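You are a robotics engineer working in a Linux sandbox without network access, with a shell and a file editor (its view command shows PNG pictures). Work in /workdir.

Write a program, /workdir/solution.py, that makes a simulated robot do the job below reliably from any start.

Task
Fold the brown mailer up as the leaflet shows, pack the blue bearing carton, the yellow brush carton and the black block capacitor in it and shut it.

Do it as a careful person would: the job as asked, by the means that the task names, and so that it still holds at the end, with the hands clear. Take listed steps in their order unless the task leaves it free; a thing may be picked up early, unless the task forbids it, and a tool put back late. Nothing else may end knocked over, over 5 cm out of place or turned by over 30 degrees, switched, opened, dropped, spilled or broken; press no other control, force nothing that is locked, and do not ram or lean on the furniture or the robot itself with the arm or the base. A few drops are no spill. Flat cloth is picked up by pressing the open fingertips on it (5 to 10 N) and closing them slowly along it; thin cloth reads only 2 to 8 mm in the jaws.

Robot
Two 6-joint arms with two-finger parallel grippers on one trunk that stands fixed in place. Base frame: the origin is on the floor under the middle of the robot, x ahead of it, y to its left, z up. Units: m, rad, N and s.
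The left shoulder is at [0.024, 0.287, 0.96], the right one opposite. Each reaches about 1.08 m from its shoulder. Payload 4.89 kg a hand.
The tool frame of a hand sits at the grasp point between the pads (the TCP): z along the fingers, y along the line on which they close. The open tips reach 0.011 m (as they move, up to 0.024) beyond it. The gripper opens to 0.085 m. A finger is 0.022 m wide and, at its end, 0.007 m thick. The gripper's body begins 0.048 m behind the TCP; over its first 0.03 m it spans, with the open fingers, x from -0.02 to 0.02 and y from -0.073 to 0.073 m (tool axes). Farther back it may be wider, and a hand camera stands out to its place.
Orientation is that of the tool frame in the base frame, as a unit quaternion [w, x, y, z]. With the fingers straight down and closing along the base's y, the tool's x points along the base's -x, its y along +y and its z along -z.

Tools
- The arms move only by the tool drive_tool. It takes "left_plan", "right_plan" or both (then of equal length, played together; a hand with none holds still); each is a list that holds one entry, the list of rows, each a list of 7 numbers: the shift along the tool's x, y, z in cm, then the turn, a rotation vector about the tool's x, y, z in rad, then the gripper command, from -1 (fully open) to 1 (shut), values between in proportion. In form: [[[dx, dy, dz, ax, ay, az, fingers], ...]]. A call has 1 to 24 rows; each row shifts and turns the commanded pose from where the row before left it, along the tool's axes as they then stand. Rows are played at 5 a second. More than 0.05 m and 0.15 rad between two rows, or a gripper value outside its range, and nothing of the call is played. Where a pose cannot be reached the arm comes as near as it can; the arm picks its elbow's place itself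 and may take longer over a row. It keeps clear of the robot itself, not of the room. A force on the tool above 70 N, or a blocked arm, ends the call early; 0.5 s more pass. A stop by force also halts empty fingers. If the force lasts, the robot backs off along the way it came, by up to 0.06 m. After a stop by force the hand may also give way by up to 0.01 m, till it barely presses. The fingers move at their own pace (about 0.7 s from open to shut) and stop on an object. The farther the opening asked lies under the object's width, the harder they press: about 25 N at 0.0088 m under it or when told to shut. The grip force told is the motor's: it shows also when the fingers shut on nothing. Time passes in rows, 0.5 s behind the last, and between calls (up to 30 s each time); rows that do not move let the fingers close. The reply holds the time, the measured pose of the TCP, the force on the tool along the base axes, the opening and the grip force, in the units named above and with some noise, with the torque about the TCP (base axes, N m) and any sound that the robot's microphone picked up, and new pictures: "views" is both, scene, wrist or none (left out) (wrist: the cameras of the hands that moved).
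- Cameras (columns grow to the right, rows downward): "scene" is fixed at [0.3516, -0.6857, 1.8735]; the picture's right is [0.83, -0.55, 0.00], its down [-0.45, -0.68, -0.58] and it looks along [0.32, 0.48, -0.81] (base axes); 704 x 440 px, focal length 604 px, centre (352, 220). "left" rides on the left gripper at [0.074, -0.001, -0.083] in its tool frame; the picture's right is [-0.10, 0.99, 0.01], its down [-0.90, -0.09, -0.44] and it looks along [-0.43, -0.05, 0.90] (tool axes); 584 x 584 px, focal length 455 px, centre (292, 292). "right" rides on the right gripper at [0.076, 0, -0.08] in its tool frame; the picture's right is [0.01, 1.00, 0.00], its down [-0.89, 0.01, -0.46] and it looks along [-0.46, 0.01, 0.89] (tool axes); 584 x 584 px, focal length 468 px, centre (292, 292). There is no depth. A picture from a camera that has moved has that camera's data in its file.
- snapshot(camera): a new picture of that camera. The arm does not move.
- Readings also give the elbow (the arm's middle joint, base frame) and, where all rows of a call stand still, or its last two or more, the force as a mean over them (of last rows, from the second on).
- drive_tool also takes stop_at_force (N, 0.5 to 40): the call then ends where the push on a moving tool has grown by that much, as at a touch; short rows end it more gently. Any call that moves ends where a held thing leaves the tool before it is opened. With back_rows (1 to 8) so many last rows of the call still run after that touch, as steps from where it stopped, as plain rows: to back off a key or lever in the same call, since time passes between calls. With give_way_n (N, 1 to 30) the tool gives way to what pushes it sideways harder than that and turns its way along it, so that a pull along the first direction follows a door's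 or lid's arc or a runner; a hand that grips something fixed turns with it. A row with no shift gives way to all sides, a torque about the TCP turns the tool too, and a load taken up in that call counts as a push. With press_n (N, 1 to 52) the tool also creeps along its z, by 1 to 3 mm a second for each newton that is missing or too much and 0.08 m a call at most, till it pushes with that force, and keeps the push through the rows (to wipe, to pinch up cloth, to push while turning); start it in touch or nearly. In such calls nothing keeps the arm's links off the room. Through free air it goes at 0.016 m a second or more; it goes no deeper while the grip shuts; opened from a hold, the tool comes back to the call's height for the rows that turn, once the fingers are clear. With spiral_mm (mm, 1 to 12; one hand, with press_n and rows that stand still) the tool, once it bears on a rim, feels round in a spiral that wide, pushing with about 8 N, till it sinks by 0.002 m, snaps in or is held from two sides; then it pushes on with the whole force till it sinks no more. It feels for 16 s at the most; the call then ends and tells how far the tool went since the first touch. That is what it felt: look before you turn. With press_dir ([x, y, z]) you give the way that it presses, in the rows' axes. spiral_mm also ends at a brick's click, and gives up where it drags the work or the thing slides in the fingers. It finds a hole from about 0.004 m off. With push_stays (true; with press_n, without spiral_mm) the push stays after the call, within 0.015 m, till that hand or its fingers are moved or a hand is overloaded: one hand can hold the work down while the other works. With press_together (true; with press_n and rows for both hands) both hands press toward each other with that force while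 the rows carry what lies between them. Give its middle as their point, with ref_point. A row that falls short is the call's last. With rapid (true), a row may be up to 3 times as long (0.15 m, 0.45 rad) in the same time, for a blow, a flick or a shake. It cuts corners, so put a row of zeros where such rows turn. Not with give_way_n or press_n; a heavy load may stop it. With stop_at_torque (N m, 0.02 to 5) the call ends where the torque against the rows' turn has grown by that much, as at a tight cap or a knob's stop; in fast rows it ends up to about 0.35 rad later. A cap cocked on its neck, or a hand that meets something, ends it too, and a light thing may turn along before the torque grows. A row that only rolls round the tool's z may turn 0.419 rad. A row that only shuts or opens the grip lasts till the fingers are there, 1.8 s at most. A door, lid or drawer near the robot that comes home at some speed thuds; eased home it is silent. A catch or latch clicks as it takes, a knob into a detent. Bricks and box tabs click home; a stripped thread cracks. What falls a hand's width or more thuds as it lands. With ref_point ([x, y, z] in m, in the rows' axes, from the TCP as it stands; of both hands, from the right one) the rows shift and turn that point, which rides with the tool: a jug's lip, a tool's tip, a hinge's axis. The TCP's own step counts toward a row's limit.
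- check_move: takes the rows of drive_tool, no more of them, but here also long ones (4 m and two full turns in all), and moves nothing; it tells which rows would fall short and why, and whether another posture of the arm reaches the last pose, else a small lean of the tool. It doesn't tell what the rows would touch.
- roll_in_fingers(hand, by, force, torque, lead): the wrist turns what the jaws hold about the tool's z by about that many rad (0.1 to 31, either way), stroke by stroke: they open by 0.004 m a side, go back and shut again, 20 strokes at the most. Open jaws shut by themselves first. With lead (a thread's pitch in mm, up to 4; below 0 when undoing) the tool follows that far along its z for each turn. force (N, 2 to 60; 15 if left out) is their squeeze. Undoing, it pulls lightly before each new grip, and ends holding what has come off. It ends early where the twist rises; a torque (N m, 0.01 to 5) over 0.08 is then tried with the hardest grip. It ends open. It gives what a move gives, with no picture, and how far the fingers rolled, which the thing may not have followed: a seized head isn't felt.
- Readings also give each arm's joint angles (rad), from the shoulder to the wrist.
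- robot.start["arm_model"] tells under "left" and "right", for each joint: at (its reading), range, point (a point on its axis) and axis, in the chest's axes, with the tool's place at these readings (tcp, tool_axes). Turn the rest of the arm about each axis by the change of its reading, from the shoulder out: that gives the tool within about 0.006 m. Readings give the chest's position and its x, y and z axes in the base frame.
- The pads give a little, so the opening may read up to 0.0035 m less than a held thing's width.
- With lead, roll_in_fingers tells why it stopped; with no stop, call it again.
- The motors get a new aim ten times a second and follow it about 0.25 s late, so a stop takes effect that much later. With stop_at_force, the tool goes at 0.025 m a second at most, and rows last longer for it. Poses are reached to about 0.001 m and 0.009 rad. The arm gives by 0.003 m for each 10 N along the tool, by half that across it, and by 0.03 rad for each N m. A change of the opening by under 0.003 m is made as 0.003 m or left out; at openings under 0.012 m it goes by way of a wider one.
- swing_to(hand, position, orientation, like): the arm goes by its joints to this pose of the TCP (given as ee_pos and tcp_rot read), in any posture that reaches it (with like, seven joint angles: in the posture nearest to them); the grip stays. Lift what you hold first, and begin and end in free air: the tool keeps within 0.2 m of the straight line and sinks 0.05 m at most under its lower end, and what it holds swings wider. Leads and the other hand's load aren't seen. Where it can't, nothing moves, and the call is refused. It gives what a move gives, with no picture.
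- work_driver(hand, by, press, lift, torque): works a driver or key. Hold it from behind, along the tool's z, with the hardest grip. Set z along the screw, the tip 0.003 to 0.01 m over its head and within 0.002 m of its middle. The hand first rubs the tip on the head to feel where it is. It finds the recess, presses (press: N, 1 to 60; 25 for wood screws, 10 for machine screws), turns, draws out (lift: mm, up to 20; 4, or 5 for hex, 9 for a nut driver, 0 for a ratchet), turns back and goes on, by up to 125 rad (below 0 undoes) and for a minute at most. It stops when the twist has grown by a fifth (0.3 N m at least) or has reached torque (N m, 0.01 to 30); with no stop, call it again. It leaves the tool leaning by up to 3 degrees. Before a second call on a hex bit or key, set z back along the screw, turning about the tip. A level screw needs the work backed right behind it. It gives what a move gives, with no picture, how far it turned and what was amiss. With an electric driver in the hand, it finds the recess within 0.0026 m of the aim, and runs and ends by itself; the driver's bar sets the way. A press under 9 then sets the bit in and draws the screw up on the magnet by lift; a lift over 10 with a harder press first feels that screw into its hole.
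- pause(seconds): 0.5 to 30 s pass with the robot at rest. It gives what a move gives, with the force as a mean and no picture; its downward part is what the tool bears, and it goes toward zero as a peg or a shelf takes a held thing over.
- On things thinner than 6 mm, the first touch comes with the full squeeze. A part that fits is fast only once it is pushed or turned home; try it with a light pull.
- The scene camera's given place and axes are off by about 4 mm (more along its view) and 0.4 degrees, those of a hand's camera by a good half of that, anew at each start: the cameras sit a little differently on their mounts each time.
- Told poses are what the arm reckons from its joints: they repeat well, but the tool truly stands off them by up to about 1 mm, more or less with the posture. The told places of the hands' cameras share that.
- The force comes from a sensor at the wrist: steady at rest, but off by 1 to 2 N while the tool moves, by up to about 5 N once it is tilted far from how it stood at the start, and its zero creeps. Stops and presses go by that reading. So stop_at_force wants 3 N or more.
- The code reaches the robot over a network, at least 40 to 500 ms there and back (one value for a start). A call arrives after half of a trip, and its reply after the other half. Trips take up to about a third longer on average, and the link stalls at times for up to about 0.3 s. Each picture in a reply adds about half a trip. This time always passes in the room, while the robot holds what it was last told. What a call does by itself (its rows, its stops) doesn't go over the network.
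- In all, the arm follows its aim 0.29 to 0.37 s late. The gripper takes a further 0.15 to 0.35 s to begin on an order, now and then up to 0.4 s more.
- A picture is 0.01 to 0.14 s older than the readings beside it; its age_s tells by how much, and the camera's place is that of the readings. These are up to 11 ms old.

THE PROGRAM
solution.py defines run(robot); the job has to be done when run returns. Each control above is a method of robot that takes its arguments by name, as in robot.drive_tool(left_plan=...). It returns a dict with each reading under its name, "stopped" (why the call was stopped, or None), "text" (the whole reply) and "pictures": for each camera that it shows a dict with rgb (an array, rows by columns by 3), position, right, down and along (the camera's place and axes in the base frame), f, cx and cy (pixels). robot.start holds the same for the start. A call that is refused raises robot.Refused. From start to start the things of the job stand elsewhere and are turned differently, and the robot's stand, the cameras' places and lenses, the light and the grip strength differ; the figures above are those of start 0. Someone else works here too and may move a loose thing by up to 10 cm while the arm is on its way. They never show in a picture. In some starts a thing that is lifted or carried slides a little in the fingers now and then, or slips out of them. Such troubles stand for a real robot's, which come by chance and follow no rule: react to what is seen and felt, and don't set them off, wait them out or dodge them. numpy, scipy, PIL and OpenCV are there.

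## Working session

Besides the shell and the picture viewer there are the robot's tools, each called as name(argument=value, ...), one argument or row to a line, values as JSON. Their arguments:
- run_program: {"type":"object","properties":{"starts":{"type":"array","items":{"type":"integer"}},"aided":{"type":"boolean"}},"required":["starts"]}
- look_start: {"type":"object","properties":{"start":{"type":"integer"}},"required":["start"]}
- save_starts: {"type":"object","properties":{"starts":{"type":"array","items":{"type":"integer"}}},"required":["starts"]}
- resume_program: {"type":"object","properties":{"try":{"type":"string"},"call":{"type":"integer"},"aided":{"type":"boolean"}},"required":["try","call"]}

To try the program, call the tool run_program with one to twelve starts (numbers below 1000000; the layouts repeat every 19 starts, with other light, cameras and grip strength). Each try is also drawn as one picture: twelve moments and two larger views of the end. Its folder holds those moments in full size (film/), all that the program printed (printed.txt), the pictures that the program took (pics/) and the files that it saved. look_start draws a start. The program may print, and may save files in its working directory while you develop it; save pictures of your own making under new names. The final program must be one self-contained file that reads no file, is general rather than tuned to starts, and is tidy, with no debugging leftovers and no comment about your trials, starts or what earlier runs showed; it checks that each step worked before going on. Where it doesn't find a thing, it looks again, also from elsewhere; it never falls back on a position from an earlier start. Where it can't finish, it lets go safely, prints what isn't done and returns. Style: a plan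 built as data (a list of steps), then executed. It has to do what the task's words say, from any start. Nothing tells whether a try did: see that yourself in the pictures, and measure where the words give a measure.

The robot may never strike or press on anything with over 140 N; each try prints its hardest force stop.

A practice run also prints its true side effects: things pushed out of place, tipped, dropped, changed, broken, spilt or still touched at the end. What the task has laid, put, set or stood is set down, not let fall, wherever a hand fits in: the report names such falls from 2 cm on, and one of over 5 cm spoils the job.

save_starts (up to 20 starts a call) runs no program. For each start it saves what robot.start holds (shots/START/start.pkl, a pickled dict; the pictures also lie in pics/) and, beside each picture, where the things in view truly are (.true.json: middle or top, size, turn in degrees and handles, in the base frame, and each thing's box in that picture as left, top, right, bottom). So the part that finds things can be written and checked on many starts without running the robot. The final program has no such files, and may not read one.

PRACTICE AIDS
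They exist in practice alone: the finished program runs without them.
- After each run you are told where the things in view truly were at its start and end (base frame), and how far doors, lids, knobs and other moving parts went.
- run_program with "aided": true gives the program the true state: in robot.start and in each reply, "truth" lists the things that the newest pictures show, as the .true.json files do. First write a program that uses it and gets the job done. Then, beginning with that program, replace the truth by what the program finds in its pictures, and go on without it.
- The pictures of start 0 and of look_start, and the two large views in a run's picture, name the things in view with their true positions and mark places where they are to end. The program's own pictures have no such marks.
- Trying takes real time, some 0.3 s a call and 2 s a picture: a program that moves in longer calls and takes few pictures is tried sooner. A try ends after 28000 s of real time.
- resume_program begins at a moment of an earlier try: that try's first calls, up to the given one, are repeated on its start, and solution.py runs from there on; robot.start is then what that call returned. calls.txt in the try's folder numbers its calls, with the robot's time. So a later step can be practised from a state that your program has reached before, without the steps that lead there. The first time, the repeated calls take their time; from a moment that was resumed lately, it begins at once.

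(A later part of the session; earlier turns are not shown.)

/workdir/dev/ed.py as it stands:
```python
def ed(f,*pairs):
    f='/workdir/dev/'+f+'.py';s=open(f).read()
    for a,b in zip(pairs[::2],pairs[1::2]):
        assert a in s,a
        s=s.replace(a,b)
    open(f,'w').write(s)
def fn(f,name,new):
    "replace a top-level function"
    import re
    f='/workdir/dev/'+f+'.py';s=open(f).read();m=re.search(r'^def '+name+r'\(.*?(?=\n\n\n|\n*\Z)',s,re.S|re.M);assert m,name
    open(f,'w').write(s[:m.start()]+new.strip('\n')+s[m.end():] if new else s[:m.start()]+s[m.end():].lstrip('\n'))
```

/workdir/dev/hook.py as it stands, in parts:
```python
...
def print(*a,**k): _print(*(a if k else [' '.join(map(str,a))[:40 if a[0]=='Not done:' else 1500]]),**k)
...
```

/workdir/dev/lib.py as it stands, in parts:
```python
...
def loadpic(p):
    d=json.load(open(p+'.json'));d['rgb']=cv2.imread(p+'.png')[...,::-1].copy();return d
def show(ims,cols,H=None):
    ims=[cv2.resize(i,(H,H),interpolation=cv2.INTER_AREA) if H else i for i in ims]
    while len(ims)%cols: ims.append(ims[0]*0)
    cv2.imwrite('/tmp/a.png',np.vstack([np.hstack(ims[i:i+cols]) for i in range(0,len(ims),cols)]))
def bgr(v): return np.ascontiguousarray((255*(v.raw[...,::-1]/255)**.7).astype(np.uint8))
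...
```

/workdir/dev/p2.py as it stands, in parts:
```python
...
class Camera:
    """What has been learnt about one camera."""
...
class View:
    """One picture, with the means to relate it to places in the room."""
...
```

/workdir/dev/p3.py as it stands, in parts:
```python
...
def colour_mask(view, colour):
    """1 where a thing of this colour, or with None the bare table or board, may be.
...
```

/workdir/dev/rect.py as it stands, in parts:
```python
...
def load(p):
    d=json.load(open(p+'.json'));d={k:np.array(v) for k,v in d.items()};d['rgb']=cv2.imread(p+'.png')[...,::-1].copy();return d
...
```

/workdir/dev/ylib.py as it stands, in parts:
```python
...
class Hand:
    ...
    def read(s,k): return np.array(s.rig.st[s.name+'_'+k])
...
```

run_program(
  starts=[1900,1901,1904,1906,1907,1908],
  aided=true,
)

```text
start 1900: the program ran to its end; ended at 452 s after 231 calls; force stops 0; side effects: none; picture: runs/050_start1900/film.png
truly, at the start (base frame, m): brown mailer middle [0.726, 0.012, 0.729], turned -86.0 degrees; blue bearing carton middle [0.72, -0.328, 0.745], turned 178.0 degrees; brown mailer inside top [0.73, 0.012, 0.731], turned -86.0 degrees; yellow brush carton middle [0.824, -0.337, 0.745], turned -48.0 degrees; black block capacitor middle [0.916, -0.324, 0.746], turned -79.0 degrees; brown mailer left front ear middle [0.643, 0.119, 0.729], turned to -0.0 degrees (shut 90.0, open 0.0); brown mailer front wall middle [0.649, 0.007, 0.729], turned to -0.0 degrees (shut 90.0, open 0.0); order board middle [0.816, -0.325, 0.733], turned -95.0 degrees; brown mailer left outer wall middle [0.717, 0.146, 0.729], turned to -0.0 degrees (shut 90.0, open 0.0); brown mailer right front ear middle [0.658, -0.106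, 0.729], turned to -0.0 degrees (shut 90.0, open 0.0); brown mailer left wall top middle [0.714, 0.184, 0.729], turned to -0.0 degrees (shut 90.0, open 0.0); brown mailer left inner wall middle [0.711, 0.222, 0.729], turned to -0.0 degrees (shut 90.0, open 0.0); brown mailer right inner wall middle [0.74, -0.198, 0.729], turned to -0.0 degrees (shut 90.0, open 0.0); brown mailer left back ear middle [0.793, 0.13, 0.729], turned to 0.0 degrees (shut 90.0, open 0.0); brown mailer back wall middle [0.803, 0.017, 0.729], turned to -0.0 degrees (shut 90.0, open 0.0); brown mailer right outer wall middle [0.735, -0.122, 0.729], turned to -0.0 degrees (shut 90.0, open 0.0)
truly, at the end (base frame, m): brown mailer middle [0.664, 0.01, 0.729], turned -89.0 degrees; blue bearing carton middle [0.72, -0.328, 0.745], turned 178.0 degrees; brown mailer inside top [0.668, 0.01, 0.731], turned -89.0 degrees; yellow brush carton middle [0.665, 0.063, 0.739], turned 1.0 degrees; black block capacitor middle [0.916, -0.324, 0.746], turned -79.0 degrees; brown mailer left wall top middle [0.662, 0.106, 0.8], turned to 94.7 degrees (shut 90.0, open 0.0); brown mailer left inner wall middle [0.662, 0.102, 0.765], turned to 84.7 degrees (shut 90.0, open 0.0); brown mailer left outer wall middle [0.662, 0.109, 0.765], turned to 89.6 degrees (shut 90.0, open 0.0); brown mailer left front ear middle [0.639, 0.105, 0.763], turned to 89.3 degrees (shut 90.0, open 0.0); brown mailer left back ear middle [0.705, 0.106, 0.768], turned to 89.1 degrees (shut 90.0, open 0.0); brown mailer front wall middle [0.622, 0.01, 0.765], turned to 89.6 degrees (shut 90.0, open 0.0); brown mailer lid middle [0.761, 0.012, 0.825], turned to 0.1 degrees (shut 90.0, open 0.0); brown mailer left lid wing middle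 [0.758, 0.124, 0.824], turned to 0.1 degrees (shut 90.0, open 0.0); brown mailer back wall middle [0.723, 0.011, 0.76], turned to 59.7 degrees (shut 90.0, open 0.0); brown mailer tuck flap middle [0.797, 0.013, 0.887], turned to 0.6 degrees (shut 90.0, open 0.0); brown mailer right wall top middle [0.666, -0.085, 0.8], turned to 91.1 degrees (shut 90.0, open 0.0)
truly, parts that move: brown mailer left front ear turns from 90 (shut) to 0 (open) degrees: -0 at the start, -0 to 132.2 on the way, 89.3 at the end; brown mailer front wall turns from 90 (shut) to 0 (open) degrees: -0 at the start, -0 to 114.6 on the way, 89.6 at the end; brown mailer left outer wall turns from 90 (shut) to 0 (open) degrees: -0 at the start, -0.3 to 90.3 on the way, 89.6 at the end; brown mailer right front ear turns from 90 (shut) to 0 (open) degrees: -0 at the start, -0 to 135.4 on the way, 89.3 at the end; brown mailer left wall top turns from 90 (shut) to 0 (open) degrees: -0 at the start, -0 to 99.7 on the way, 94.7 at the end; brown mailer left inner wall turns from 90 (shut) to 0 (open) degrees: -0 at the start, -0 to 99.5 on the way, 84.7 at the end; brown mailer right inner wall turns from 90 (shut) to 0 (open) degrees: -0 at the start, -0 to 109.6 on the way, 88.3 at the end; brown mailer left back ear turns from 90 (shut) to 0 (open) degrees: 0 at the start, 0 to 130.7 on the way, 89.1 at the end
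check failed in pack the yellow brush carton
check failed in pack the yellow brush carton
check failed in pack the yellow brush carton
check failed in pack the yellow brush carton
Stopped at "pack the yellow brush carton": its check failed.
Not done: pack the yellow brush carton;

start 1901: the program ran to its end; ended at 738 s after 339 calls; force stops 0; side effects: none; picture: runs/050_start1901/film.png
truly, at the start (base frame, m): brown mailer middle [0.733, 0.088, 0.723], turned -91.0 degrees; blue bearing carton middle [0.685, -0.263, 0.739], turned 95.0 degrees; brown mailer inside top [0.737, 0.088, 0.725], turned -91.0 degrees; yellow brush carton middle [0.778, -0.247, 0.74], turned 127.0 degrees; black block capacitor middle [0.866, -0.223, 0.739], turned 167.0 degrees; brown mailer left front ear middle [0.66, 0.203, 0.723], turned to -0.0 degrees (shut 90.0, open 0.0); order board middle [0.794, -0.237, 0.727], turned -83.0 degrees; brown mailer right inner wall middle [0.729, -0.122, 0.723], turned to -0.0 degrees (shut 90.0, open 0.0); brown mailer front wall middle [0.656, 0.09, 0.723], turned to -0.0 degrees (shut 90.0, open 0.0); brown mailer left outer wall middle [0.736, 0.222, 0.723], turned to -0.0 degrees (shut 90.0, open 0.0); brown mailer right wall top middle [0.73, -0.084, 0.723], turned to -0.0 degrees (shut 90.0, open 0.0); brown mailer left wall top middle [0.736, 0.261, 0.723], turned to -0.0 degrees (shut 90.0, open 0.0); brown mailer left inner wall middle [0.737, 0.299, 0.723], turned to -0.0 degrees (shut 90.0, open 0.0); brown mailer right front ear middle [0.656, -0.023, 0.723], turned to -0.0 degrees (shut 90.0, open 0.0); brown mailer right outer wall middle [0.731, -0.046, 0.723], turned to -0.0 degrees (shut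 90.0, open 0.0); brown mailer left back ear middle [0.81, 0.2, 0.723], turned to 0.0 degrees (shut 90.0, open 0.0)
truly, at the end (base frame, m): brown mailer middle [0.665, -0.002, 0.723], turned -91.0 degrees; brown mailer left wall top middle [0.668, 0.094, 0.795], turned to 83.3 degrees (shut 90.0, open 0.0); brown mailer right wall top middle [0.663, -0.097, 0.795], turned to 86.9 degrees (shut 90.0, open 0.0); brown mailer left lid wing middle [0.67, 0.085, 0.768], turned to 90.5 degrees (shut 90.0, open 0.0); brown mailer right lid wing middle [0.666, -0.089, 0.768], turned to 89.6 degrees (shut 90.0, open 0.0); brown mailer left outer wall middle [0.668, 0.097, 0.759], turned to 89.6 degrees (shut 90.0, open 0.0); brown mailer left inner wall middle [0.668, 0.09, 0.76], turned to 96.1 degrees (shut 90.0, open 0.0); brown mailer right outer wall middle [0.663, -0.1, 0.759], turned to 89.6 degrees (shut 90.0, open 0.0); brown mailer right inner wall middle [0.663, -0.093, 0.76], turned to 92.5 degrees (shut 90.0, open 0.0); brown mailer left front ear middle [0.644, 0.094, 0.757], turned to 89.3 degrees (shut 90.0, open 0.0); brown mailer right front ear middle [0.639, -0.096, 0.757], turned to 89.3 degrees (shut 90.0, open 0.0); brown mailer lid middle [0.666, -0.002, 0.793], turned to 90.8 degrees (shut 90.0, open 0.0); brown mailer tuck flap middle [0.626, -0.001, 0.76], turned to 88.9 degrees (shut 90.0, open 0.0); brown mailer front wall middle [0.623, -0.001, 0.759], turned to 89.3 degrees (shut 90.0, open 0.0); brown mailer back wall middle [0.706, -0.003, 0.759], turned to 91.1 degrees (shut 90.0, open 0.0); order board middle [0.794, -0.237, 0.727], turned -83.0 degrees
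truly, parts that move: brown mailer left front ear turns from 90 (shut) to 0 (open) degrees: -0 at the start, -0 to 132.6 on the way, 89.3 at the end; brown mailer right inner wall turns from 90 (shut) to 0 (open) degrees: -0 at the start, -0 to 109.8 on the way, 92.5 at the end; brown mailer front wall turns from 90 (shut) to 0 (open) degrees: -0 at the start, -0 to 114.8 on the way, 89.3 at the end; brown mailer left outer wall turns from 90 (shut) to 0 (open) degrees: -0 at the start, -0.3 to 90.3 on the way, 89.6 at the end; brown mailer right wall top turns from 90 (shut) to 0 (open) degrees: -0 at the start, -0 to 99.9 on the way, 86.9 at the end; brown mailer left wall top turns from 90 (shut) to 0 (open) degrees: -0 at the start, -0 to 99.9 on the way, 83.3 at the end; brown mailer left inner wall turns from 90 (shut) to 0 (open) degrees: -0 at the start, -0 to 110.1 on the way, 96.1 at the end; brown mailer right front ear turns from 90 (shut) to 0 (open) degrees: -0 at the start, -0 to 134 on the way, 89.3 at the end
The mailer is folded, packed and shut.

start 1904: the program ran to its end; ended at 394 s after 189 calls; force stops 0; side effects: none; picture: runs/050_start1904/film.png
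truly, at the start (base frame, m): brown mailer middle [0.735, 0.082, 0.729], turned -75.0 degrees; blue bearing carton middle [0.788, -0.203, 0.744], turned 150.0 degrees; brown mailer inside top [0.739, 0.083, 0.73], turned -75.0 degrees; yellow brush carton middle [0.859, -0.19, 0.744], turned -74.0 degrees; black block capacitor middle [0.958, -0.197, 0.744], turned 23.0 degrees; brown mailer left front ear middle [0.633, 0.172, 0.729], turned to -0.0 degrees (shut 90.0, open 0.0); brown mailer left outer wall middle [0.7, 0.211, 0.729], turned to -0.0 degrees (shut 90.0, open 0.0); brown mailer front wall middle [0.661, 0.062, 0.729], turned to -0.0 degrees (shut 90.0, open 0.0); brown mailer left wall top middle [0.69, 0.249, 0.729], turned to -0.0 degrees (shut 90.0, open 0.0); brown mailer left inner wall middle [0.681, 0.286, 0.729], turned to -0.0 degrees (shut 90.0, open 0.0); brown mailer left back ear middle [0.778, 0.21, 0.729], turned to 0.0 degrees (shut 90.0, open 0.0); brown mailer back wall middle [0.809, 0.102, 0.729], turned to -0.0 degrees (shut 90.0, open 0.0); brown mailer right front ear middle [0.691, -0.046, 0.729], turned to -0.0 degrees (shut 90.0, open 0.0); brown mailer right inner wall middle [0.789, -0.122, 0.729], turned to -0.0 degrees (shut 90.0, open 0.0); brown mailer left lid wing middle [0.851, 0.229, 0.729], turned to 0.0 degrees (shut 90.0, open 0.0); brown mailer right outer wall middle [0.769, -0.048, 0.729], turned to -0.0 degrees (shut 90.0, open 0.0)
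truly, at the end (base frame, m): brown mailer middle [0.701, 0.106, 0.729], turned -86.0 degrees; blue bearing carton middle [0.788, -0.203, 0.744], turned 150.0 degrees; brown mailer inside top [0.705, 0.106, 0.73], turned -86.0 degrees; yellow brush carton middle [0.859, -0.19, 0.744], turned -74.0 degrees; black block capacitor middle [0.958, -0.197, 0.744], turned 23.0 degrees; order board middle [0.884, -0.203, 0.732], turned -76.0 degrees; brown mailer left wall top middle [0.695, 0.201, 0.8], turned to 94.1 degrees (shut 90.0, open 0.0); brown mailer left lid wing middle [0.789, 0.224, 0.823], turned to 0.1 degrees (shut 90.0, open 0.0); brown mailer left outer wall middle [0.694, 0.204, 0.765], turned to 89.6 degrees (shut 90.0, open 0.0); brown mailer left inner wall middle [0.695, 0.197, 0.765], turned to 85.3 degrees (shut 90.0, open 0.0); brown mailer left front ear middle [0.671, 0.199, 0.763], turned to 89.3 degrees (shut 90.0, open 0.0); brown mailer left back ear middle [0.737, 0.204, 0.767], turned to 89.1 degrees (shut 90.0, open 0.0); brown mailer right lid wing middle [0.804, 0.001, 0.823], turned to 0.1 degrees (shut 90.0, open 0.0); brown mailer tuck flap middle [0.834, 0.115, 0.887], turned to 0.2 degrees (shut 90.0, open 0.0); brown mailer lid middle [0.798, 0.112, 0.825], turned to -0.1 degrees (shut 90.0, open 0.0); brown mailer front wall middle [0.66, 0.103, 0.764], turned to 89.7 degrees (shut 90.0, open 0.0)
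truly, parts that move: brown mailer left front ear turns from 90 (shut) to 0 (open) degrees: -0 at the start, -0 to 132.3 on the way, 89.3 at the end; brown mailer left outer wall turns from 90 (shut) to 0 (open) degrees: -0 at the start, -0.2 to 90.3 on the way, 89.6 at the end; brown mailer front wall turns from 90 (shut) to 0 (open) degrees: -0 at the start, -0 to 115.6 on the way, 89.7 at the end; brown mailer left wall top turns from 90 (shut) to 0 (open) degrees: -0 at the start, -0 to 99.8 on the way, 94.1 at the end; brown mailer left inner wall turns from 90 (shut) to 0 (open) degrees: -0 at the start, -0 to 109.5 on the way, 85.3 at the end; brown mailer left back ear turns from 90 (shut) to 0 (open) degrees: 0 at the start, 0 to 129.9 on the way, 89.1 at the end; brown mailer back wall turns from 90 (shut) to 0 (open) degrees: -0 at the start, -0 to 118.6 on the way, 60.1 at the end; brown mailer right front ear turns from 90 (shut) to 0 (open) degrees: -0 at the start, -0 to 136.2 on the way, 89.3 at the end
check failed in pack the yellow brush carton
check failed in pack the yellow brush carton
check failed in pack the yellow brush carton
check failed in pack the yellow brush carton
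Stopped at "pack the yellow brush carton": its check failed.
Not done: pack the yellow brush carton;

start 1906: the program ran to its end; ended at 661 s after 340 calls; force stops 0; side effects: none; picture: runs/050_start1906/film.png
truly, at the start (base frame, m): brown mailer middle [0.759, -0.016, 0.727], turned -94.0 degrees; blue bearing carton middle [0.769, -0.378, 0.743], turned -159.0 degrees; brown mailer inside top [0.763, -0.017, 0.729], turned -94.0 degrees; yellow brush carton middle [0.861, -0.406, 0.743], turned 2.0 degrees; black block capacitor middle [0.937, -0.386, 0.743], turned -109.0 degrees; brown mailer front wall middle [0.682, -0.012, 0.727], turned to -0.0 degrees (shut 90.0, open 0.0); brown mailer left front ear middle [0.691, 0.101, 0.727], turned to -0.0 degrees (shut 90.0, open 0.0); brown mailer left outer wall middle [0.767, 0.117, 0.727], turned to -0.0 degrees (shut 90.0, open 0.0); brown mailer right front ear middle [0.677, -0.124, 0.727], turned to -0.0 degrees (shut 90.0, open 0.0); brown mailer left wall top middle [0.769, 0.156, 0.727], turned to -0.0 degrees (shut 90.0, open 0.0); brown mailer back wall middle [0.836, -0.021, 0.727], turned to -0.0 degrees (shut 90.0, open 0.0); brown mailer left inner wall middle [0.772, 0.194, 0.727], turned to -0.0 degrees (shut 90.0, open 0.0); brown mailer left back ear middle [0.841, 0.092, 0.727], turned to 0.0 degrees (shut 90.0, open 0.0); brown mailer right outer wall middle [0.75, -0.15, 0.727], turned to -0.0 degrees (shut 90.0, open 0.0); brown mailer right wall top middle [0.748, -0.189, 0.727], turned to -0.0 degrees (shut 90.0, open 0.0); brown mailer right back ear middle [0.827, -0.134, 0.727], turned to 0.0 degrees (shut 90.0, open 0.0)
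truly, at the end (base frame, m): yellow brush carton middle [0.729, -0.058, 0.737], turned -3.0 degrees; brown mailer right wall top middle [0.723, -0.211, 0.798], turned to 87.9 degrees (shut 90.0, open 0.0); brown mailer left wall top middle [0.734, -0.021, 0.798], turned to 93.9 degrees (shut 90.0, open 0.0); brown mailer left lid wing middle [0.736, -0.029, 0.772], turned to 90.1 degrees (shut 90.0, open 0.0); brown mailer right lid wing middle [0.726, -0.203, 0.772], turned to 89.5 degrees (shut 90.0, open 0.0); brown mailer left outer wall middle [0.734, -0.017, 0.763], turned to 89.6 degrees (shut 90.0, open 0.0); brown mailer right outer wall middle [0.722, -0.214, 0.763], turned to 89.6 degrees (shut 90.0, open 0.0); brown mailer right inner wall middle [0.723, -0.207, 0.764], turned to 91.5 degrees (shut 90.0, open 0.0); brown mailer left inner wall middle [0.733, -0.025, 0.763], turned to 85.6 degrees (shut 90.0, open 0.0); brown mailer left front ear middle [0.71, -0.019, 0.761], turned to 89.3 degrees (shut 90.0, open 0.0); brown mailer right front ear middle [0.699, -0.209, 0.761], turned to 89.3 degrees (shut 90.0, open 0.0); brown mailer lid middle [0.728, -0.116, 0.797], turned to 91.2 degrees (shut 90.0, open 0.0); brown mailer tuck flap middle [0.689, -0.114, 0.763], turned to 88.5 degrees (shut 90.0, open 0.0); brown mailer front wall middle [0.686, -0.113, 0.762], turned to 89.3 degrees (shut 90.0, open 0.0); brown mailer back wall middle [0.769, -0.118, 0.763], turned to 91.1 degrees (shut 90.0, open 0.0); order board middle [0.868, -0.378, 0.73], turned -102.0 degrees
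truly, parts that move: brown mailer front wall turns from 90 (shut) to 0 (open) degrees: -0 at the start, -0 to 114.9 on the way, 89.3 at the end; brown mailer left front ear turns from 90 (shut) to 0 (open) degrees: -0 at the start, -0 to 137.2 on the way, 89.3 at the end; brown mailer left outer wall turns from 90 (shut) to 0 (open) degrees: -0 at the start, -0.2 to 90.4 on the way, 89.6 at the end; brown mailer right front ear turns from 90 (shut) to 0 (open) degrees: -0 at the start, -0 to 132.5 on the way, 89.3 at the end; brown mailer left wall top turns from 90 (shut) to 0 (open) degrees: -0 at the start, -0 to 99.6 on the way, 93.9 at the end; brown mailer back wall turns from 90 (shut) to 0 (open) degrees: -0 at the start, -0 to 117.9 on the way, 91.1 at the end; brown mailer left inner wall turns from 90 (shut) to 0 (open) degrees: -0 at the start, -0 to 110.5 on the way, 85.6 at the end; brown mailer left back ear turns from 90 (shut) to 0 (open) degrees: 0 at the start, 0 to 128.4 on the way, 89.3 at the end
The mailer is folded, packed and shut.

start 1907: the program ran to its end; ended at 449 s after 218 calls; force stops 0; side effects: none; picture: runs/050_start1907/film.png
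truly, at the start (base frame, m): brown mailer middle [0.765, 0.004, 0.724], turned -87.0 degrees; blue bearing carton middle [0.914, -0.302, 0.739], turned -17.0 degrees; brown mailer inside top [0.769, 0.005, 0.725], turned -87.0 degrees; yellow brush carton middle [0.834, -0.303, 0.739], turned 126.0 degrees; black block capacitor middle [0.714, -0.306, 0.739], turned 180.0 degrees; brown mailer left front ear middle [0.684, 0.113, 0.724], turned to -0.0 degrees (shut 90.0, open 0.0); brown mailer front wall middle [0.689, 0.0, 0.724], turned to -0.0 degrees (shut 90.0, open 0.0); brown mailer left outer wall middle [0.758, 0.138, 0.724], turned to -0.0 degrees (shut 90.0, open 0.0); brown mailer left wall top middle [0.756, 0.177, 0.724], turned to -0.0 degrees (shut 90.0, open 0.0); brown mailer left inner wall middle [0.754, 0.215, 0.724], turned to -0.0 degrees (shut 90.0, open 0.0); order board middle [0.818, -0.305, 0.727], turned 98.0 degrees; brown mailer right front ear middle [0.696, -0.112, 0.724], turned to -0.0 degrees (shut 90.0, open 0.0); brown mailer left back ear middle [0.834, 0.121, 0.724], turned to 0.0 degrees (shut 90.0, open 0.0); brown mailer right inner wall middle [0.777, -0.206, 0.724], turned to -0.0 degrees (shut 90.0, open 0.0); brown mailer back wall middle [0.842, 0.009, 0.724], turned to -0.0 degrees (shut 90.0, open 0.0); brown mailer right outer wall middle [0.773, -0.129, 0.724], turned to -0.0 degrees (shut 90.0, open 0.0)
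truly, at the end (base frame, m): brown mailer middle [0.73, 0.026, 0.724], turned -90.0 degrees; blue bearing carton middle [0.914, -0.302, 0.739], turned -17.0 degrees; brown mailer inside top [0.734, 0.026, 0.725], turned -90.0 degrees; yellow brush carton middle [0.733, 0.08, 0.733], turned -180.0 degrees; brown mailer left wall top middle [0.73, 0.122, 0.794], turned to 94.3 degrees (shut 90.0, open 0.0); brown mailer left lid wing middle [0.827, 0.138, 0.818], turned to 0.1 degrees (shut 90.0, open 0.0); brown mailer left outer wall middle [0.73, 0.125, 0.759], turned to 89.6 degrees (shut 90.0, open 0.0); brown mailer left inner wall middle [0.73, 0.118, 0.76], turned to 85.1 degrees (shut 90.0, open 0.0); brown mailer left front ear middle [0.707, 0.122, 0.757], turned to 89.3 degrees (shut 90.0, open 0.0); brown mailer left back ear middle [0.773, 0.122, 0.762], turned to 89.1 degrees (shut 90.0, open 0.0); brown mailer lid middle [0.828, 0.026, 0.82], turned to -0.3 degrees (shut 90.0, open 0.0); brown mailer tuck flap middle [0.864, 0.026, 0.882], turned to 0.3 degrees (shut 90.0, open 0.0); brown mailer right wall top middle [0.73, -0.069, 0.794], turned to 94.7 degrees (shut 90.0, open 0.0); brown mailer front wall middle [0.689, 0.026, 0.759], turned to 89.8 degrees (shut 90.0, open 0.0); brown mailer back wall middle [0.79, 0.026, 0.755], turned to 59.9 degrees (shut 90.0, open 0.0); brown mailer right lid wing middle [0.826, -0.086, 0.818], turned to 0.0 degrees (shut 90.0, open 0.0)
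truly, parts that move: brown mailer left front ear turns from 90 (shut) to 0 (open) degrees: -0 at the start, -0 to 134.6 on the way, 89.3 at the end; brown mailer front wall turns from 90 (shut) to 0 (open) degrees: -0 at the start, -0 to 114.9 on the way, 89.8 at the end; brown mailer left outer wall turns from 90 (shut) to 0 (open) degrees: -0 at the start, -0.2 to 90.2 on the way, 89.6 at the end; brown mailer left wall top turns from 90 (shut) to 0 (open) degrees: -0 at the start, -0 to 99.6 on the way, 94.3 at the end; brown mailer left inner wall turns from 90 (shut) to 0 (open) degrees: -0 at the start, -0 to 109.7 on the way, 85.1 at the end; brown mailer right front ear turns from 90 (shut) to 0 (open) degrees: -0 at the start, -0 to 133.8 on the way, 89.3 at the end; brown mailer left back ear turns from 90 (shut) to 0 (open) degrees: 0 at the start, 0 to 127.6 on the way, 89.1 at the end; brown mailer right inner wall turns from 90 (shut) to 0 (open) degrees: -0 at the start, -0 to 99 on the way, 84.7 at the end
Stopped at "pack the black block capacitor": the black thing cannot be found.
Not done: pack the black block capacitor

start 1908: the program ran to its end; ended at 487 s after 263 calls; force stops 0; side effects: none; picture: runs/050_start1908/film.png
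truly, at the start (base frame, m): brown mailer middle [0.782, -0.064, 0.74], turned -76.0 degrees; blue bearing carton middle [0.727, -0.359, 0.755], turned 149.0 degrees; brown mailer inside top [0.785, -0.063, 0.741], turned -76.0 degrees; yellow brush carton middle [0.796, -0.373, 0.755], turned 72.0 degrees; black block capacitor middle [0.899, -0.392, 0.755], turned -2.0 degrees; brown mailer left front ear middle [0.682, 0.028, 0.74], turned to -0.0 degrees (shut 90.0, open 0.0); brown mailer left wall top middle [0.74, 0.104, 0.74], turned to -0.0 degrees (shut 90.0, open 0.0); brown mailer left inner wall middle [0.731, 0.141, 0.74], turned to -0.0 degrees (shut 90.0, open 0.0); brown mailer left outer wall middle [0.749, 0.066, 0.74], turned to -0.0 degrees (shut 90.0, open 0.0); brown mailer front wall middle [0.707, -0.082, 0.74], turned to -0.0 degrees (shut 90.0, open 0.0); brown mailer left back ear middle [0.828, 0.064, 0.74], turned to 0.0 degrees (shut 90.0, open 0.0); brown mailer back wall middle [0.857, -0.045, 0.74], turned to -0.0 degrees (shut 90.0, open 0.0); brown mailer left lid wing middle [0.901, 0.081, 0.74], turned to 0.0 degrees (shut 90.0, open 0.0); brown mailer right front ear middle [0.736, -0.191, 0.74], turned to -0.0 degrees (shut 90.0, open 0.0); order board middle [0.81, -0.375, 0.743], turned -113.0 degrees; brown mailer lid middle [0.93, -0.027, 0.74], turned to -0.0 degrees (shut 90.0, open 0.0)
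truly, at the end (base frame, m): brown mailer middle [0.752, -0.025, 0.74], turned -95.0 degrees; blue bearing carton middle [0.727, -0.359, 0.755], turned 149.0 degrees; brown mailer inside top [0.756, -0.025, 0.741], turned -95.0 degrees; yellow brush carton middle [0.747, 0.033, 0.749], turned -6.0 degrees; black block capacitor middle [0.757, -0.077, 0.749], turned -6.0 degrees; brown mailer right wall top middle [0.745, -0.12, 0.81], turned to 94.7 degrees (shut 90.0, open 0.0); brown mailer tuck flap middle [0.883, -0.035, 0.899], turned to 0.3 degrees (shut 90.0, open 0.0); brown mailer left wall top middle [0.76, 0.07, 0.81], turned to 94.8 degrees (shut 90.0, open 0.0); brown mailer right lid wing middle [0.838, -0.144, 0.834], turned to 0.1 degrees (shut 90.0, open 0.0); brown mailer lid middle [0.848, -0.033, 0.836], turned to -0.0 degrees (shut 90.0, open 0.0); brown mailer left lid wing middle [0.856, 0.079, 0.834], turned to 0.0 degrees (shut 90.0, open 0.0); brown mailer front wall middle [0.71, -0.022, 0.775], turned to 89.4 degrees (shut 90.0, open 0.0); brown mailer right inner wall middle [0.745, -0.116, 0.775], turned to 84.7 degrees (shut 90.0, open 0.0); brown mailer right outer wall middle [0.744, -0.123, 0.775], turned to 89.6 degrees (shut 90.0, open 0.0); brown mailer left front ear middle [0.736, 0.072, 0.773], turned to 89.3 degrees (shut 90.0, open 0.0); brown mailer left outer wall middle [0.76, 0.073, 0.775], turned to 89.6 degrees (shut 90.0, open 0.0)
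truly, parts that move: brown mailer left front ear turns from 90 (shut) to 0 (open) degrees: -0 at the start, -0 to 133.1 on the way, 89.3 at the end; brown mailer left wall top turns from 90 (shut) to 0 (open) degrees: -0 at the start, -0 to 99.9 on the way, 94.8 at the end; brown mailer left inner wall turns from 90 (shut) to 0 (open) degrees: -0 at the start, -0 to 109.7 on the way, 84.6 at the end; brown mailer left outer wall turns from 90 (shut) to 0 (open) degrees: -0 at the start, -0.3 to 90.3 on the way, 89.6 at the end; brown mailer front wall turns from 90 (shut) to 0 (open) degrees: -0 at the start, -0 to 115.1 on the way, 89.4 at the end; brown mailer left back ear turns from 90 (shut) to 0 (open) degrees: 0 at the start, 0 to 129.1 on the way, 89.1 at the end; brown mailer back wall turns from 90 (shut) to 0 (open) degrees: -0 at the start, -0 to 119 on the way, 60.5 at the end; brown mailer left lid wing turns from 90 (shut) to 0 (open) degrees: 0 at the start, 0 to 0 on the way, 0 at the end
check failed in slide the front wall over the edge
slipped in pack the black block capacitor
check failed in pack the black block capacitor
check failed in pack the black block capacitor
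Stopped at "pack the black block capacitor": the black thing cannot be found.
Not done: pack the black block capacitor
```

```bash
cd /workdir; for s in 1900 1904 1907 1908; do echo == $s; grep -v "^    \." runs/050_start$s/log.txt | sed -n '/^#20/,$p' | grep -v "changed by as much" | cut -c1-130; done; grep -h offset runs/050*/log.txt | tr '\n' ' '; python3 dev/t_thing.py '050*'
```

```text
== 1900
#20 pack the yellow brush carton call 174 t 362.3
  thing 176_right_46 yellow none
  thing 177_scene_47 yellow [233.1 -77.1   9.5] 60x38 err[ 0.9 -2.7 -1. ] true [59. 38. 15.]
  thing 179_right_48 yellow [233.5 -73.7   9.5] 58x37 err[-1.4 -0.2  0. ] true [59. 38. 15.]
  see 187 moved[-0.2  1.2  0.1] n[116, 185] 1s B=60(60) LI=90(85) err[-0.7  0.5 -0.1]
  offset 1.0 190
  CHECK FAILED
  thing 203_right_53 yellow none
  thing 204_scene_54 yellow none
  thing 206_right_55 yellow none
  thing 207_scene_56 yellow none
  thing 209_right_57 yellow [ 82.3 324.5   9.5] 58x43 err[-0.3 -3.6  0. ] true [59. 38. 15.]
  thing 211_right_58 yellow none
  CHECK FAILED
  thing 213_right_59 yellow none
  thing 214_scene_60 yellow none
  thing 216_right_61 yellow none
  thing 217_scene_62 yellow none
  thing 219_right_63 yellow [ 82.4 330.5   9.5] 58x31 err[-0.1  2.4 -1. ] true [59. 38. 15.]
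  thing 221_right_64 yellow none
  CHECK FAILED
  thing 223_right_65 yellow none
  thing 224_scene_66 yellow none
  thing 226_right_67 yellow none
  thing 227_scene_68 yellow none
  thing 229_right_69 yellow [ 82.3 324.2   9.5] 58x42 err[-0.2 -3.9  0. ] true [59. 38. 15.]
  thing 231_right_70 yellow none
  CHECK FAILED
END 231 451.9
== 1904
#20 pack the yellow brush carton call 173 t 372.1
  thing 175_right_46 yellow [216.6 -31.4   9.5] 59x38 err[ 0.9 -0.   0. ] true [59. 38. 17.]
  thing 177_right_47 yellow none
  CHECK FAILED
  thing 179_right_48 yellow [216.8 -31.8   9.5] 59x38 err[1.3 0.1 0. ] true [59. 38. 17.]
  thing 181_right_49 yellow none
  CHECK FAILED
  thing 183_right_50 yellow [216.9 -31.6   9.5] 58x37 err[1.1 0.2 0. ] true [59. 38. 17.]
  thing 185_right_51 yellow none
  CHECK FAILED
  thing 187_right_52 yellow [216.8 -31.3   9.5] 59x38 err[0.8 0.1 0. ] true [59. 38. 17.]
  thing 189_right_53 yellow none
  CHECK FAILED
END 189 393.8
== 1907
#20 pack the yellow brush carton call 177 t 379.3
  thing 179_right_46 yellow none
  thing 180_scene_47 yellow none
  thing 182_right_48 yellow [180.8 -55.5   9.5] 58x38 err[1.7 2.1 0. ] true [59. 38. 15.]
  thing 184_right_49 yellow [181.7 -53.5   9.5] 58x37 err[2.8 0.1 0. ] true [59. 38. 15.]
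  see 192 moved[0.  1.1 0.3] n[204, 172] 1s B=60(60) RI=90(85) err[-0.6  1.4  0.1]
  offset 1.5 195
#21 pack the black block capacitor call 206 t 434.1
  thing 208_right_54 black none
  thing 209_scene_55 black none
  thing 211_right_56 black none
  thing 212_scene_57 black none
  thing 214_right_58 black none
  thing 215_scene_59 black none
  thing 217_right_60 black none
  thing 218_scene_61 black none
END 218 448.3
== 1908
#20 pack the yellow brush carton call 184 t 364.9
  thing 186_right_51 yellow [163.1 -81.6   9.5] 60x38 err[-0.1 -0.1  0. ] true [60. 39. 15.]
  thing 188_right_52 yellow [162.8 -82.4   9.5] 58x38 err[-0.9 -0.1  0. ] true [60. 39. 15.]
  see 196 moved[-0.1  0.2 -0. ] n[211, 211] 2s B=61(60) LI=90(85) RI=90(85) err[-0.   0.9  0.3]
  offset 13.0 199
#21 pack the black block capacitor call 210 t 411.4
  thing 212_right_57 black [267.6 -91.2   9.5] 43x32 err[-0.1 -2.5  0. ] true [44. 30. 15.]
  thing 214_right_58 black [267.  -88.7   9.5] 43x30 err[-0.4  0.  -2. ] true [44. 30. 15.]
  see 222 moved[0.1 0.  0. ] n[208, 212] 1s B=61(61) LI=90(85) RI=90(85) err[0.  0.9 0.3]
  offset -6.0 225
  ! 228 ['stopped in row 4 (right hand): the held thing left the tool; the commanded pose is now the measured one']
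  SLIPPED
  thing 230_right_62 black none
  thing 231_scene_63 black none
  thing 233_right_64 black none
  thing 234_scene_65 black none
  thing 236_right_66 black none
  thing 237_scene_67 black none
  thing 239_right_68 black [ 87.5 208.5   9.5] 42x28 err[-3.2  0.3  1. ] true [44. 30. 15.]
  thing 241_right_69 black none
  CHECK FAILED
  thing 243_right_70 black none
  thing 244_scene_71 black none
  thing 246_right_72 black none
  thing 247_scene_73 black none
  thing 249_right_74 black [ 91.8 203.5   9.5] 42x31 err[ 1.1 -4.7  0. ] true [44. 30. 15.]
  thing 251_right_75 black none
  CHECK FAILED
  thing 253_right_76 black none
  thing 254_scene_77 black none
  thing 256_right_78 black none
  thing 257_scene_79 black none
  thing 259_right_80 black none
  thing 260_scene_81 black none
  thing 262_right_82 black none
  thing 263_scene_83 black none
END 263 486.2
  offset 1.0 190   offset 0.0 186   offset 2.5 212   offset 1.0 238   offset 3.0 189   offset 2.0 215   offset 0.0 241   offset 1.5 195   offset 13.0 199   offset -6.0 225 050/1900:176 yellow None
050/1900:203 yellow None
050/1900:204 yellow None
050/1900:206 yellow None
050/1900:207 yellow None
050/1900:209 yellow [-0.25 -3.58  5.65  0.   -1.5   5.  ]
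050/1900:211 yellow None
050/1900:213 yellow None
050/1900:214 yellow None
050/1900:216 yellow None
050/1900:217 yellow None
050/1900:219 yellow [-0.15  2.38  5.65 -1.   -1.5  -7.  ]
050/1900:221 yellow None
050/1900:223 yellow None
050/1900:224 yellow None
050/1900:226 yellow None
050/1900:227 yellow None
050/1900:229 yellow [-0.22 -3.87  5.65  0.   -1.5   4.5 ]
050/1900:231 yellow None
050/1904:177 yellow None
050/1904:181 yellow None
050/1904:185 yellow None
050/1904:189 yellow None
050/1907:179 yellow None
050/1907:180 yellow None
050/1907:208 black None
050/1907:209 black None
050/1907:211 black None
050/1907:212 black None
050/1907:214 black None
050/1907:215 black None
050/1907:217 black None
050/1907:218 black None
050/1908:230 black None
050/1908:231 black None
050/1908:233 black None
050/1908:234 black None
050/1908:236 black None
050/1908:237 black None
050/1908:239 black [-3.22  0.28  4.95  1.   -2.   -2.  ]
050/1908:241 black None
050/1908:243 black None
050/1908:244 black None
050/1908:246 black None
050/1908:247 black None
050/1908:249 black [ 1.07 -4.75  4.95  0.   -2.5   1.  ]
050/1908:251 black None
050/1908:253 black None
050/1908:254 black None
050/1908:256 black None
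050/1908:257 black None
050/1908:259 black None
050/1908:260 black None
050/1908:262 black None
050/1908:263 black None
29 [ 0.39 -0.27  1.2  -0.1  -0.52 -0.22] [1.28 1.73 2.12 0.66 0.98 2.02]
```

View /tmp/a.png

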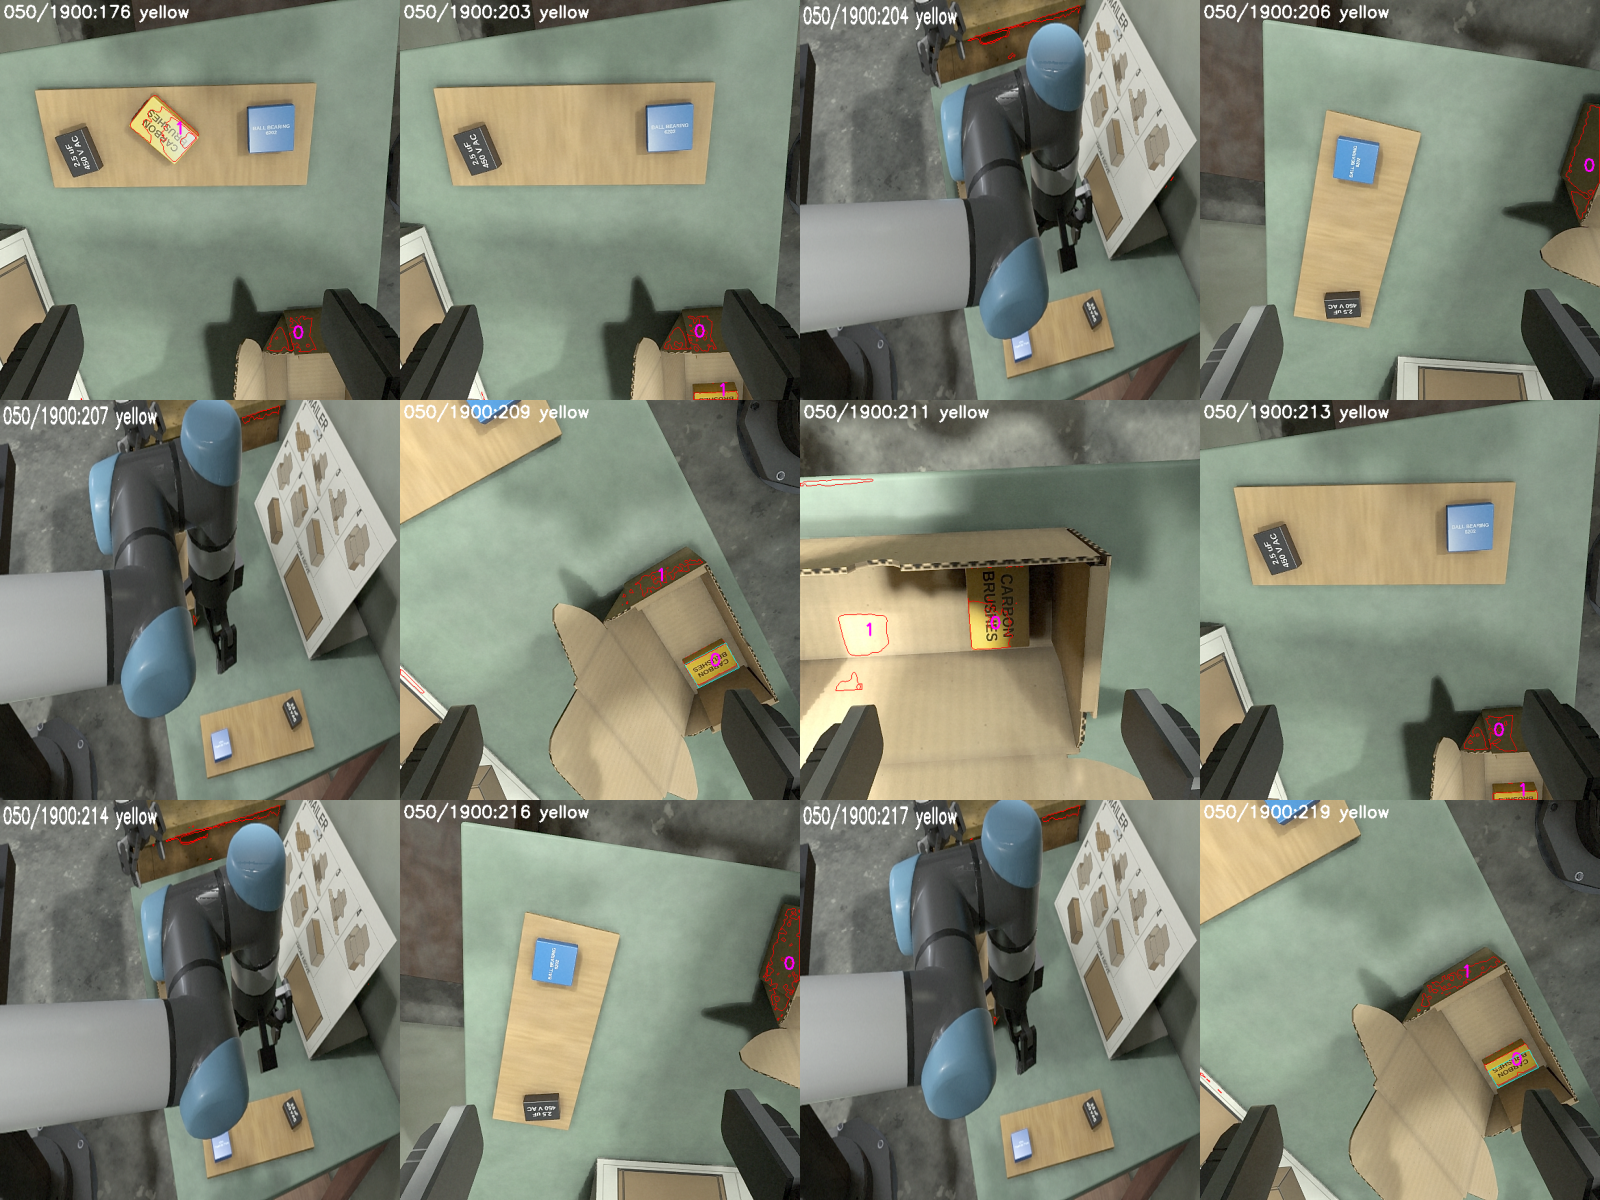

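```bash
cd /workdir && cat >> dev/lib.py <<'E'
def picview(d,n,cam='right'):
    "view of snapshot at call n of run dir d (no finger mask)"
    d=glob.glob('/workdir/runs/'+d)[0];st=pickle.load(open(d+'/rec.pkl','rb'))['states'];st=st[max(st)];c=Camera(cam);vars(c).update(st['cams'][cam])
    return View(c,loadpic(glob.glob(f'{d}/pics/{n:03d}_{cam}.png')[0][:-4])),st
def masked(v,c,t=''):
    im=bgr(v);cs,_=cv2.findContours(np.uint8(colour_mask(v,c)),cv2.RETR_LIST,cv2.CHAIN_APPROX_NONE);cv2.drawContours(im,cs,-1,(0,0,255),1);cv2.putText(im,f'{t} {c}',(5,25),0,.8,(255,255,255),2);return im
E
ls runs/050_start1900/pics/*png | xargs -n1 basename | tr '\n' ' ' | tail -c 420; echo; sed -n '/^#21/,/SLIPPED/p' runs/050_start1908/log.txt | sed 's/L\[.*R\[/R[/' | cut -c1-150 | tail -14
cat > /tmp/t8.py <<'E'
exec(open('/workdir/dev/lib.py').read())
ims=[]
for d,n,c in((1900,199,'yellow'),(1904,177,'yellow'),(1907,179,'yellow'),(1907,208,'black'),(1907,211,'black'),(1908,199,'yellow'),(1908,225,'black'),(1908,241,'black')):
    try: v,_=picview(f'050*{d}',n);ims.append(masked(v,c,f'{d}:{n}'));print(v.camera.card,v.camera.table)
    except Exception as e: print(d,n,e)
show(ims,4,450)
E
python3 /tmp/t8.py
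```

```text
ng 191_left.png 194_scene.png 195_left.png 199_scene.png 200_right.png 202_right.png 203_scene.png 205_right.png 214_scene.png 215_left.png 217_right.png 227_right.png 231_right.png 232_scene.png 234_right.png 235_scene.png 237_right.png 239_right.png 241_right.png 242_scene.png 244_right.png 245_scene.png 247_right.png 249_right.png 251_right.png 252_scene.png 254_right.png 255_scene.png 257_right.png 259_right.png 
    . 216 R[ 188.5 -362.4 39.8] F[-0.1 0.4 0.6] w43.5 g0
    . 217 R[ 188.9 -362.2 17.4] F[0. 0. 0.2] w43.5 g0
    . 218 R[ 188.9 -362.2 16. ] F[ 0.2 0. -0.1] w30.0 g17
    . 219 R[ 188.9 -362.2 16. ] F[0.2 0.1 0. ] w30.0 g17
    . 220 R[ 189. -362.1 41.6] F[ 0.1 0.2 -0.9] w30.0 g18
    . 221 R[ -14.2 -180.5 44.8] F[ 0.2 0. -0.3] w30.0 g17
  see 222 moved[0.1 0.  0. ] n[208, 212] 1s B=61(61) LI=90(85) RI=90(85) err[0.  0.9 0.3]
    . 224 R[ -14.3 -180.6 44.7] F[-0.1 0.2 -0.6] w30.0 g18
  offset -6.0 225
    . 226 R[ 8. -0.8 92.6] F[ 0.3 0.3 -0.8] w30.0 g17
    . 227 R[ 9.1 -46.1 62.9] F[-0.4 0.3 -0.9] w30.0 g17
    . 228 R[ 8.6 -47.7 44. ] F[-1. -0.3 -0.4] w24.0 g0
  ! 228 ['stopped in row 4 (right hand): the held thing left the tool; the commanded pose is now the measured one']
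  SLIPPED
1900 199 list index out of range
1904 177 list index out of range
1907 179 list index out of range
1907 208 list index out of range
[ 0.25 -0.45] [-0.05 -0.36]
1908 199 list index out of range
1908 225 list index out of range
[ 0.2  -0.34] [-0.17 -0.2 ]
```

View /tmp/a.png

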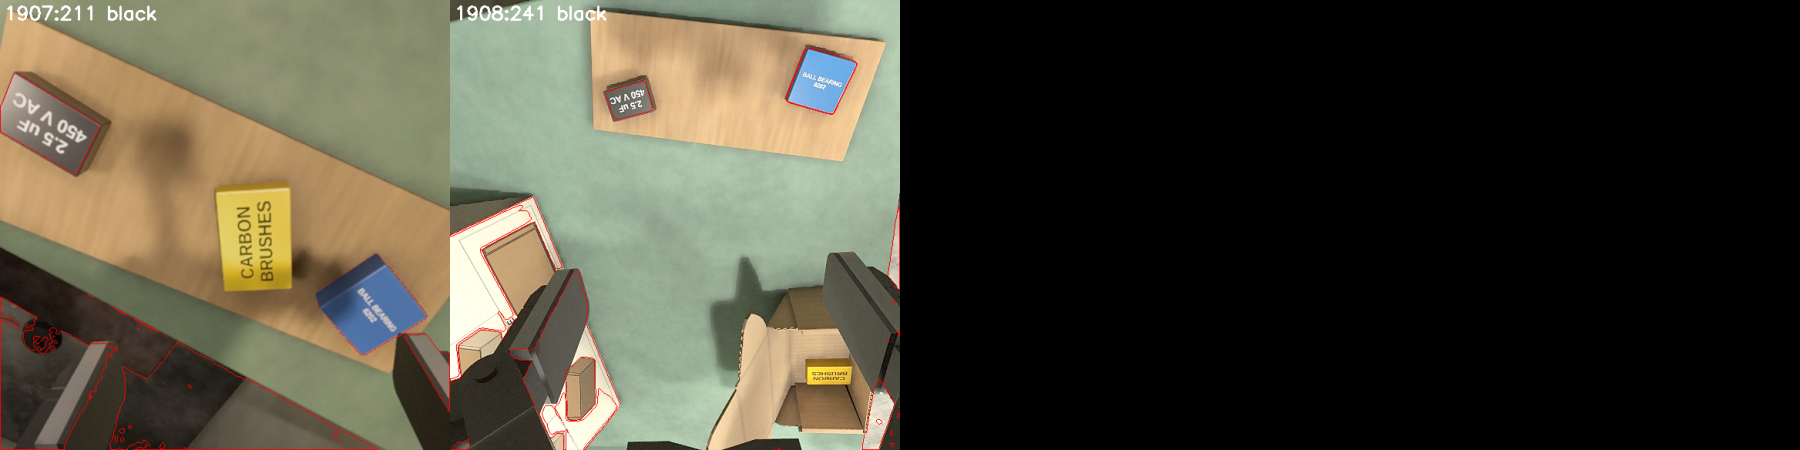

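```bash
cd /workdir && python3 - <<'E'
exec(open('dev/ed.py').read())
ed('lib',"glob.glob(f'{d}/pics/{n:03d}_{cam}.png')[0][:-4]","[f for f in sorted(glob.glob(d+'/pics/*.png')) if '/000_' not in f][n][:-4]","at call n","with index n")
E
cat > /tmp/t8.py <<'E'
exec(open('/workdir/dev/lib.py').read())
ims=[]
for d,n,c in((1900,52,'yellow'),(1904,47,'yellow'),(1907,46,'yellow'),(1907,54,'black'),(1907,56,'black'),(1908,55,'yellow'),(1908,61,'black'),(1908,69,'black')):
    v,_=picview(f'050*{d}',n);ims.append(masked(v,c,f'{d}:{n}'));print(v.camera.card,v.camera.table)
show(ims,4,450)
E
python3 /tmp/t8.py
```

```text
[ 0.12 -0.32] [-0.16 -0.17]
[ 0.3  -0.43] [-0.09 -0.25]
[ 0.25 -0.45] [-0.05 -0.36]
[ 0.25 -0.45] [-0.05 -0.36]
[ 0.25 -0.45] [-0.05 -0.36]
[ 0.2  -0.34] [-0.17 -0.2 ]
[ 0.2  -0.34] [-0.17 -0.2 ]
[ 0.2  -0.34] [-0.17 -0.2 ]
```

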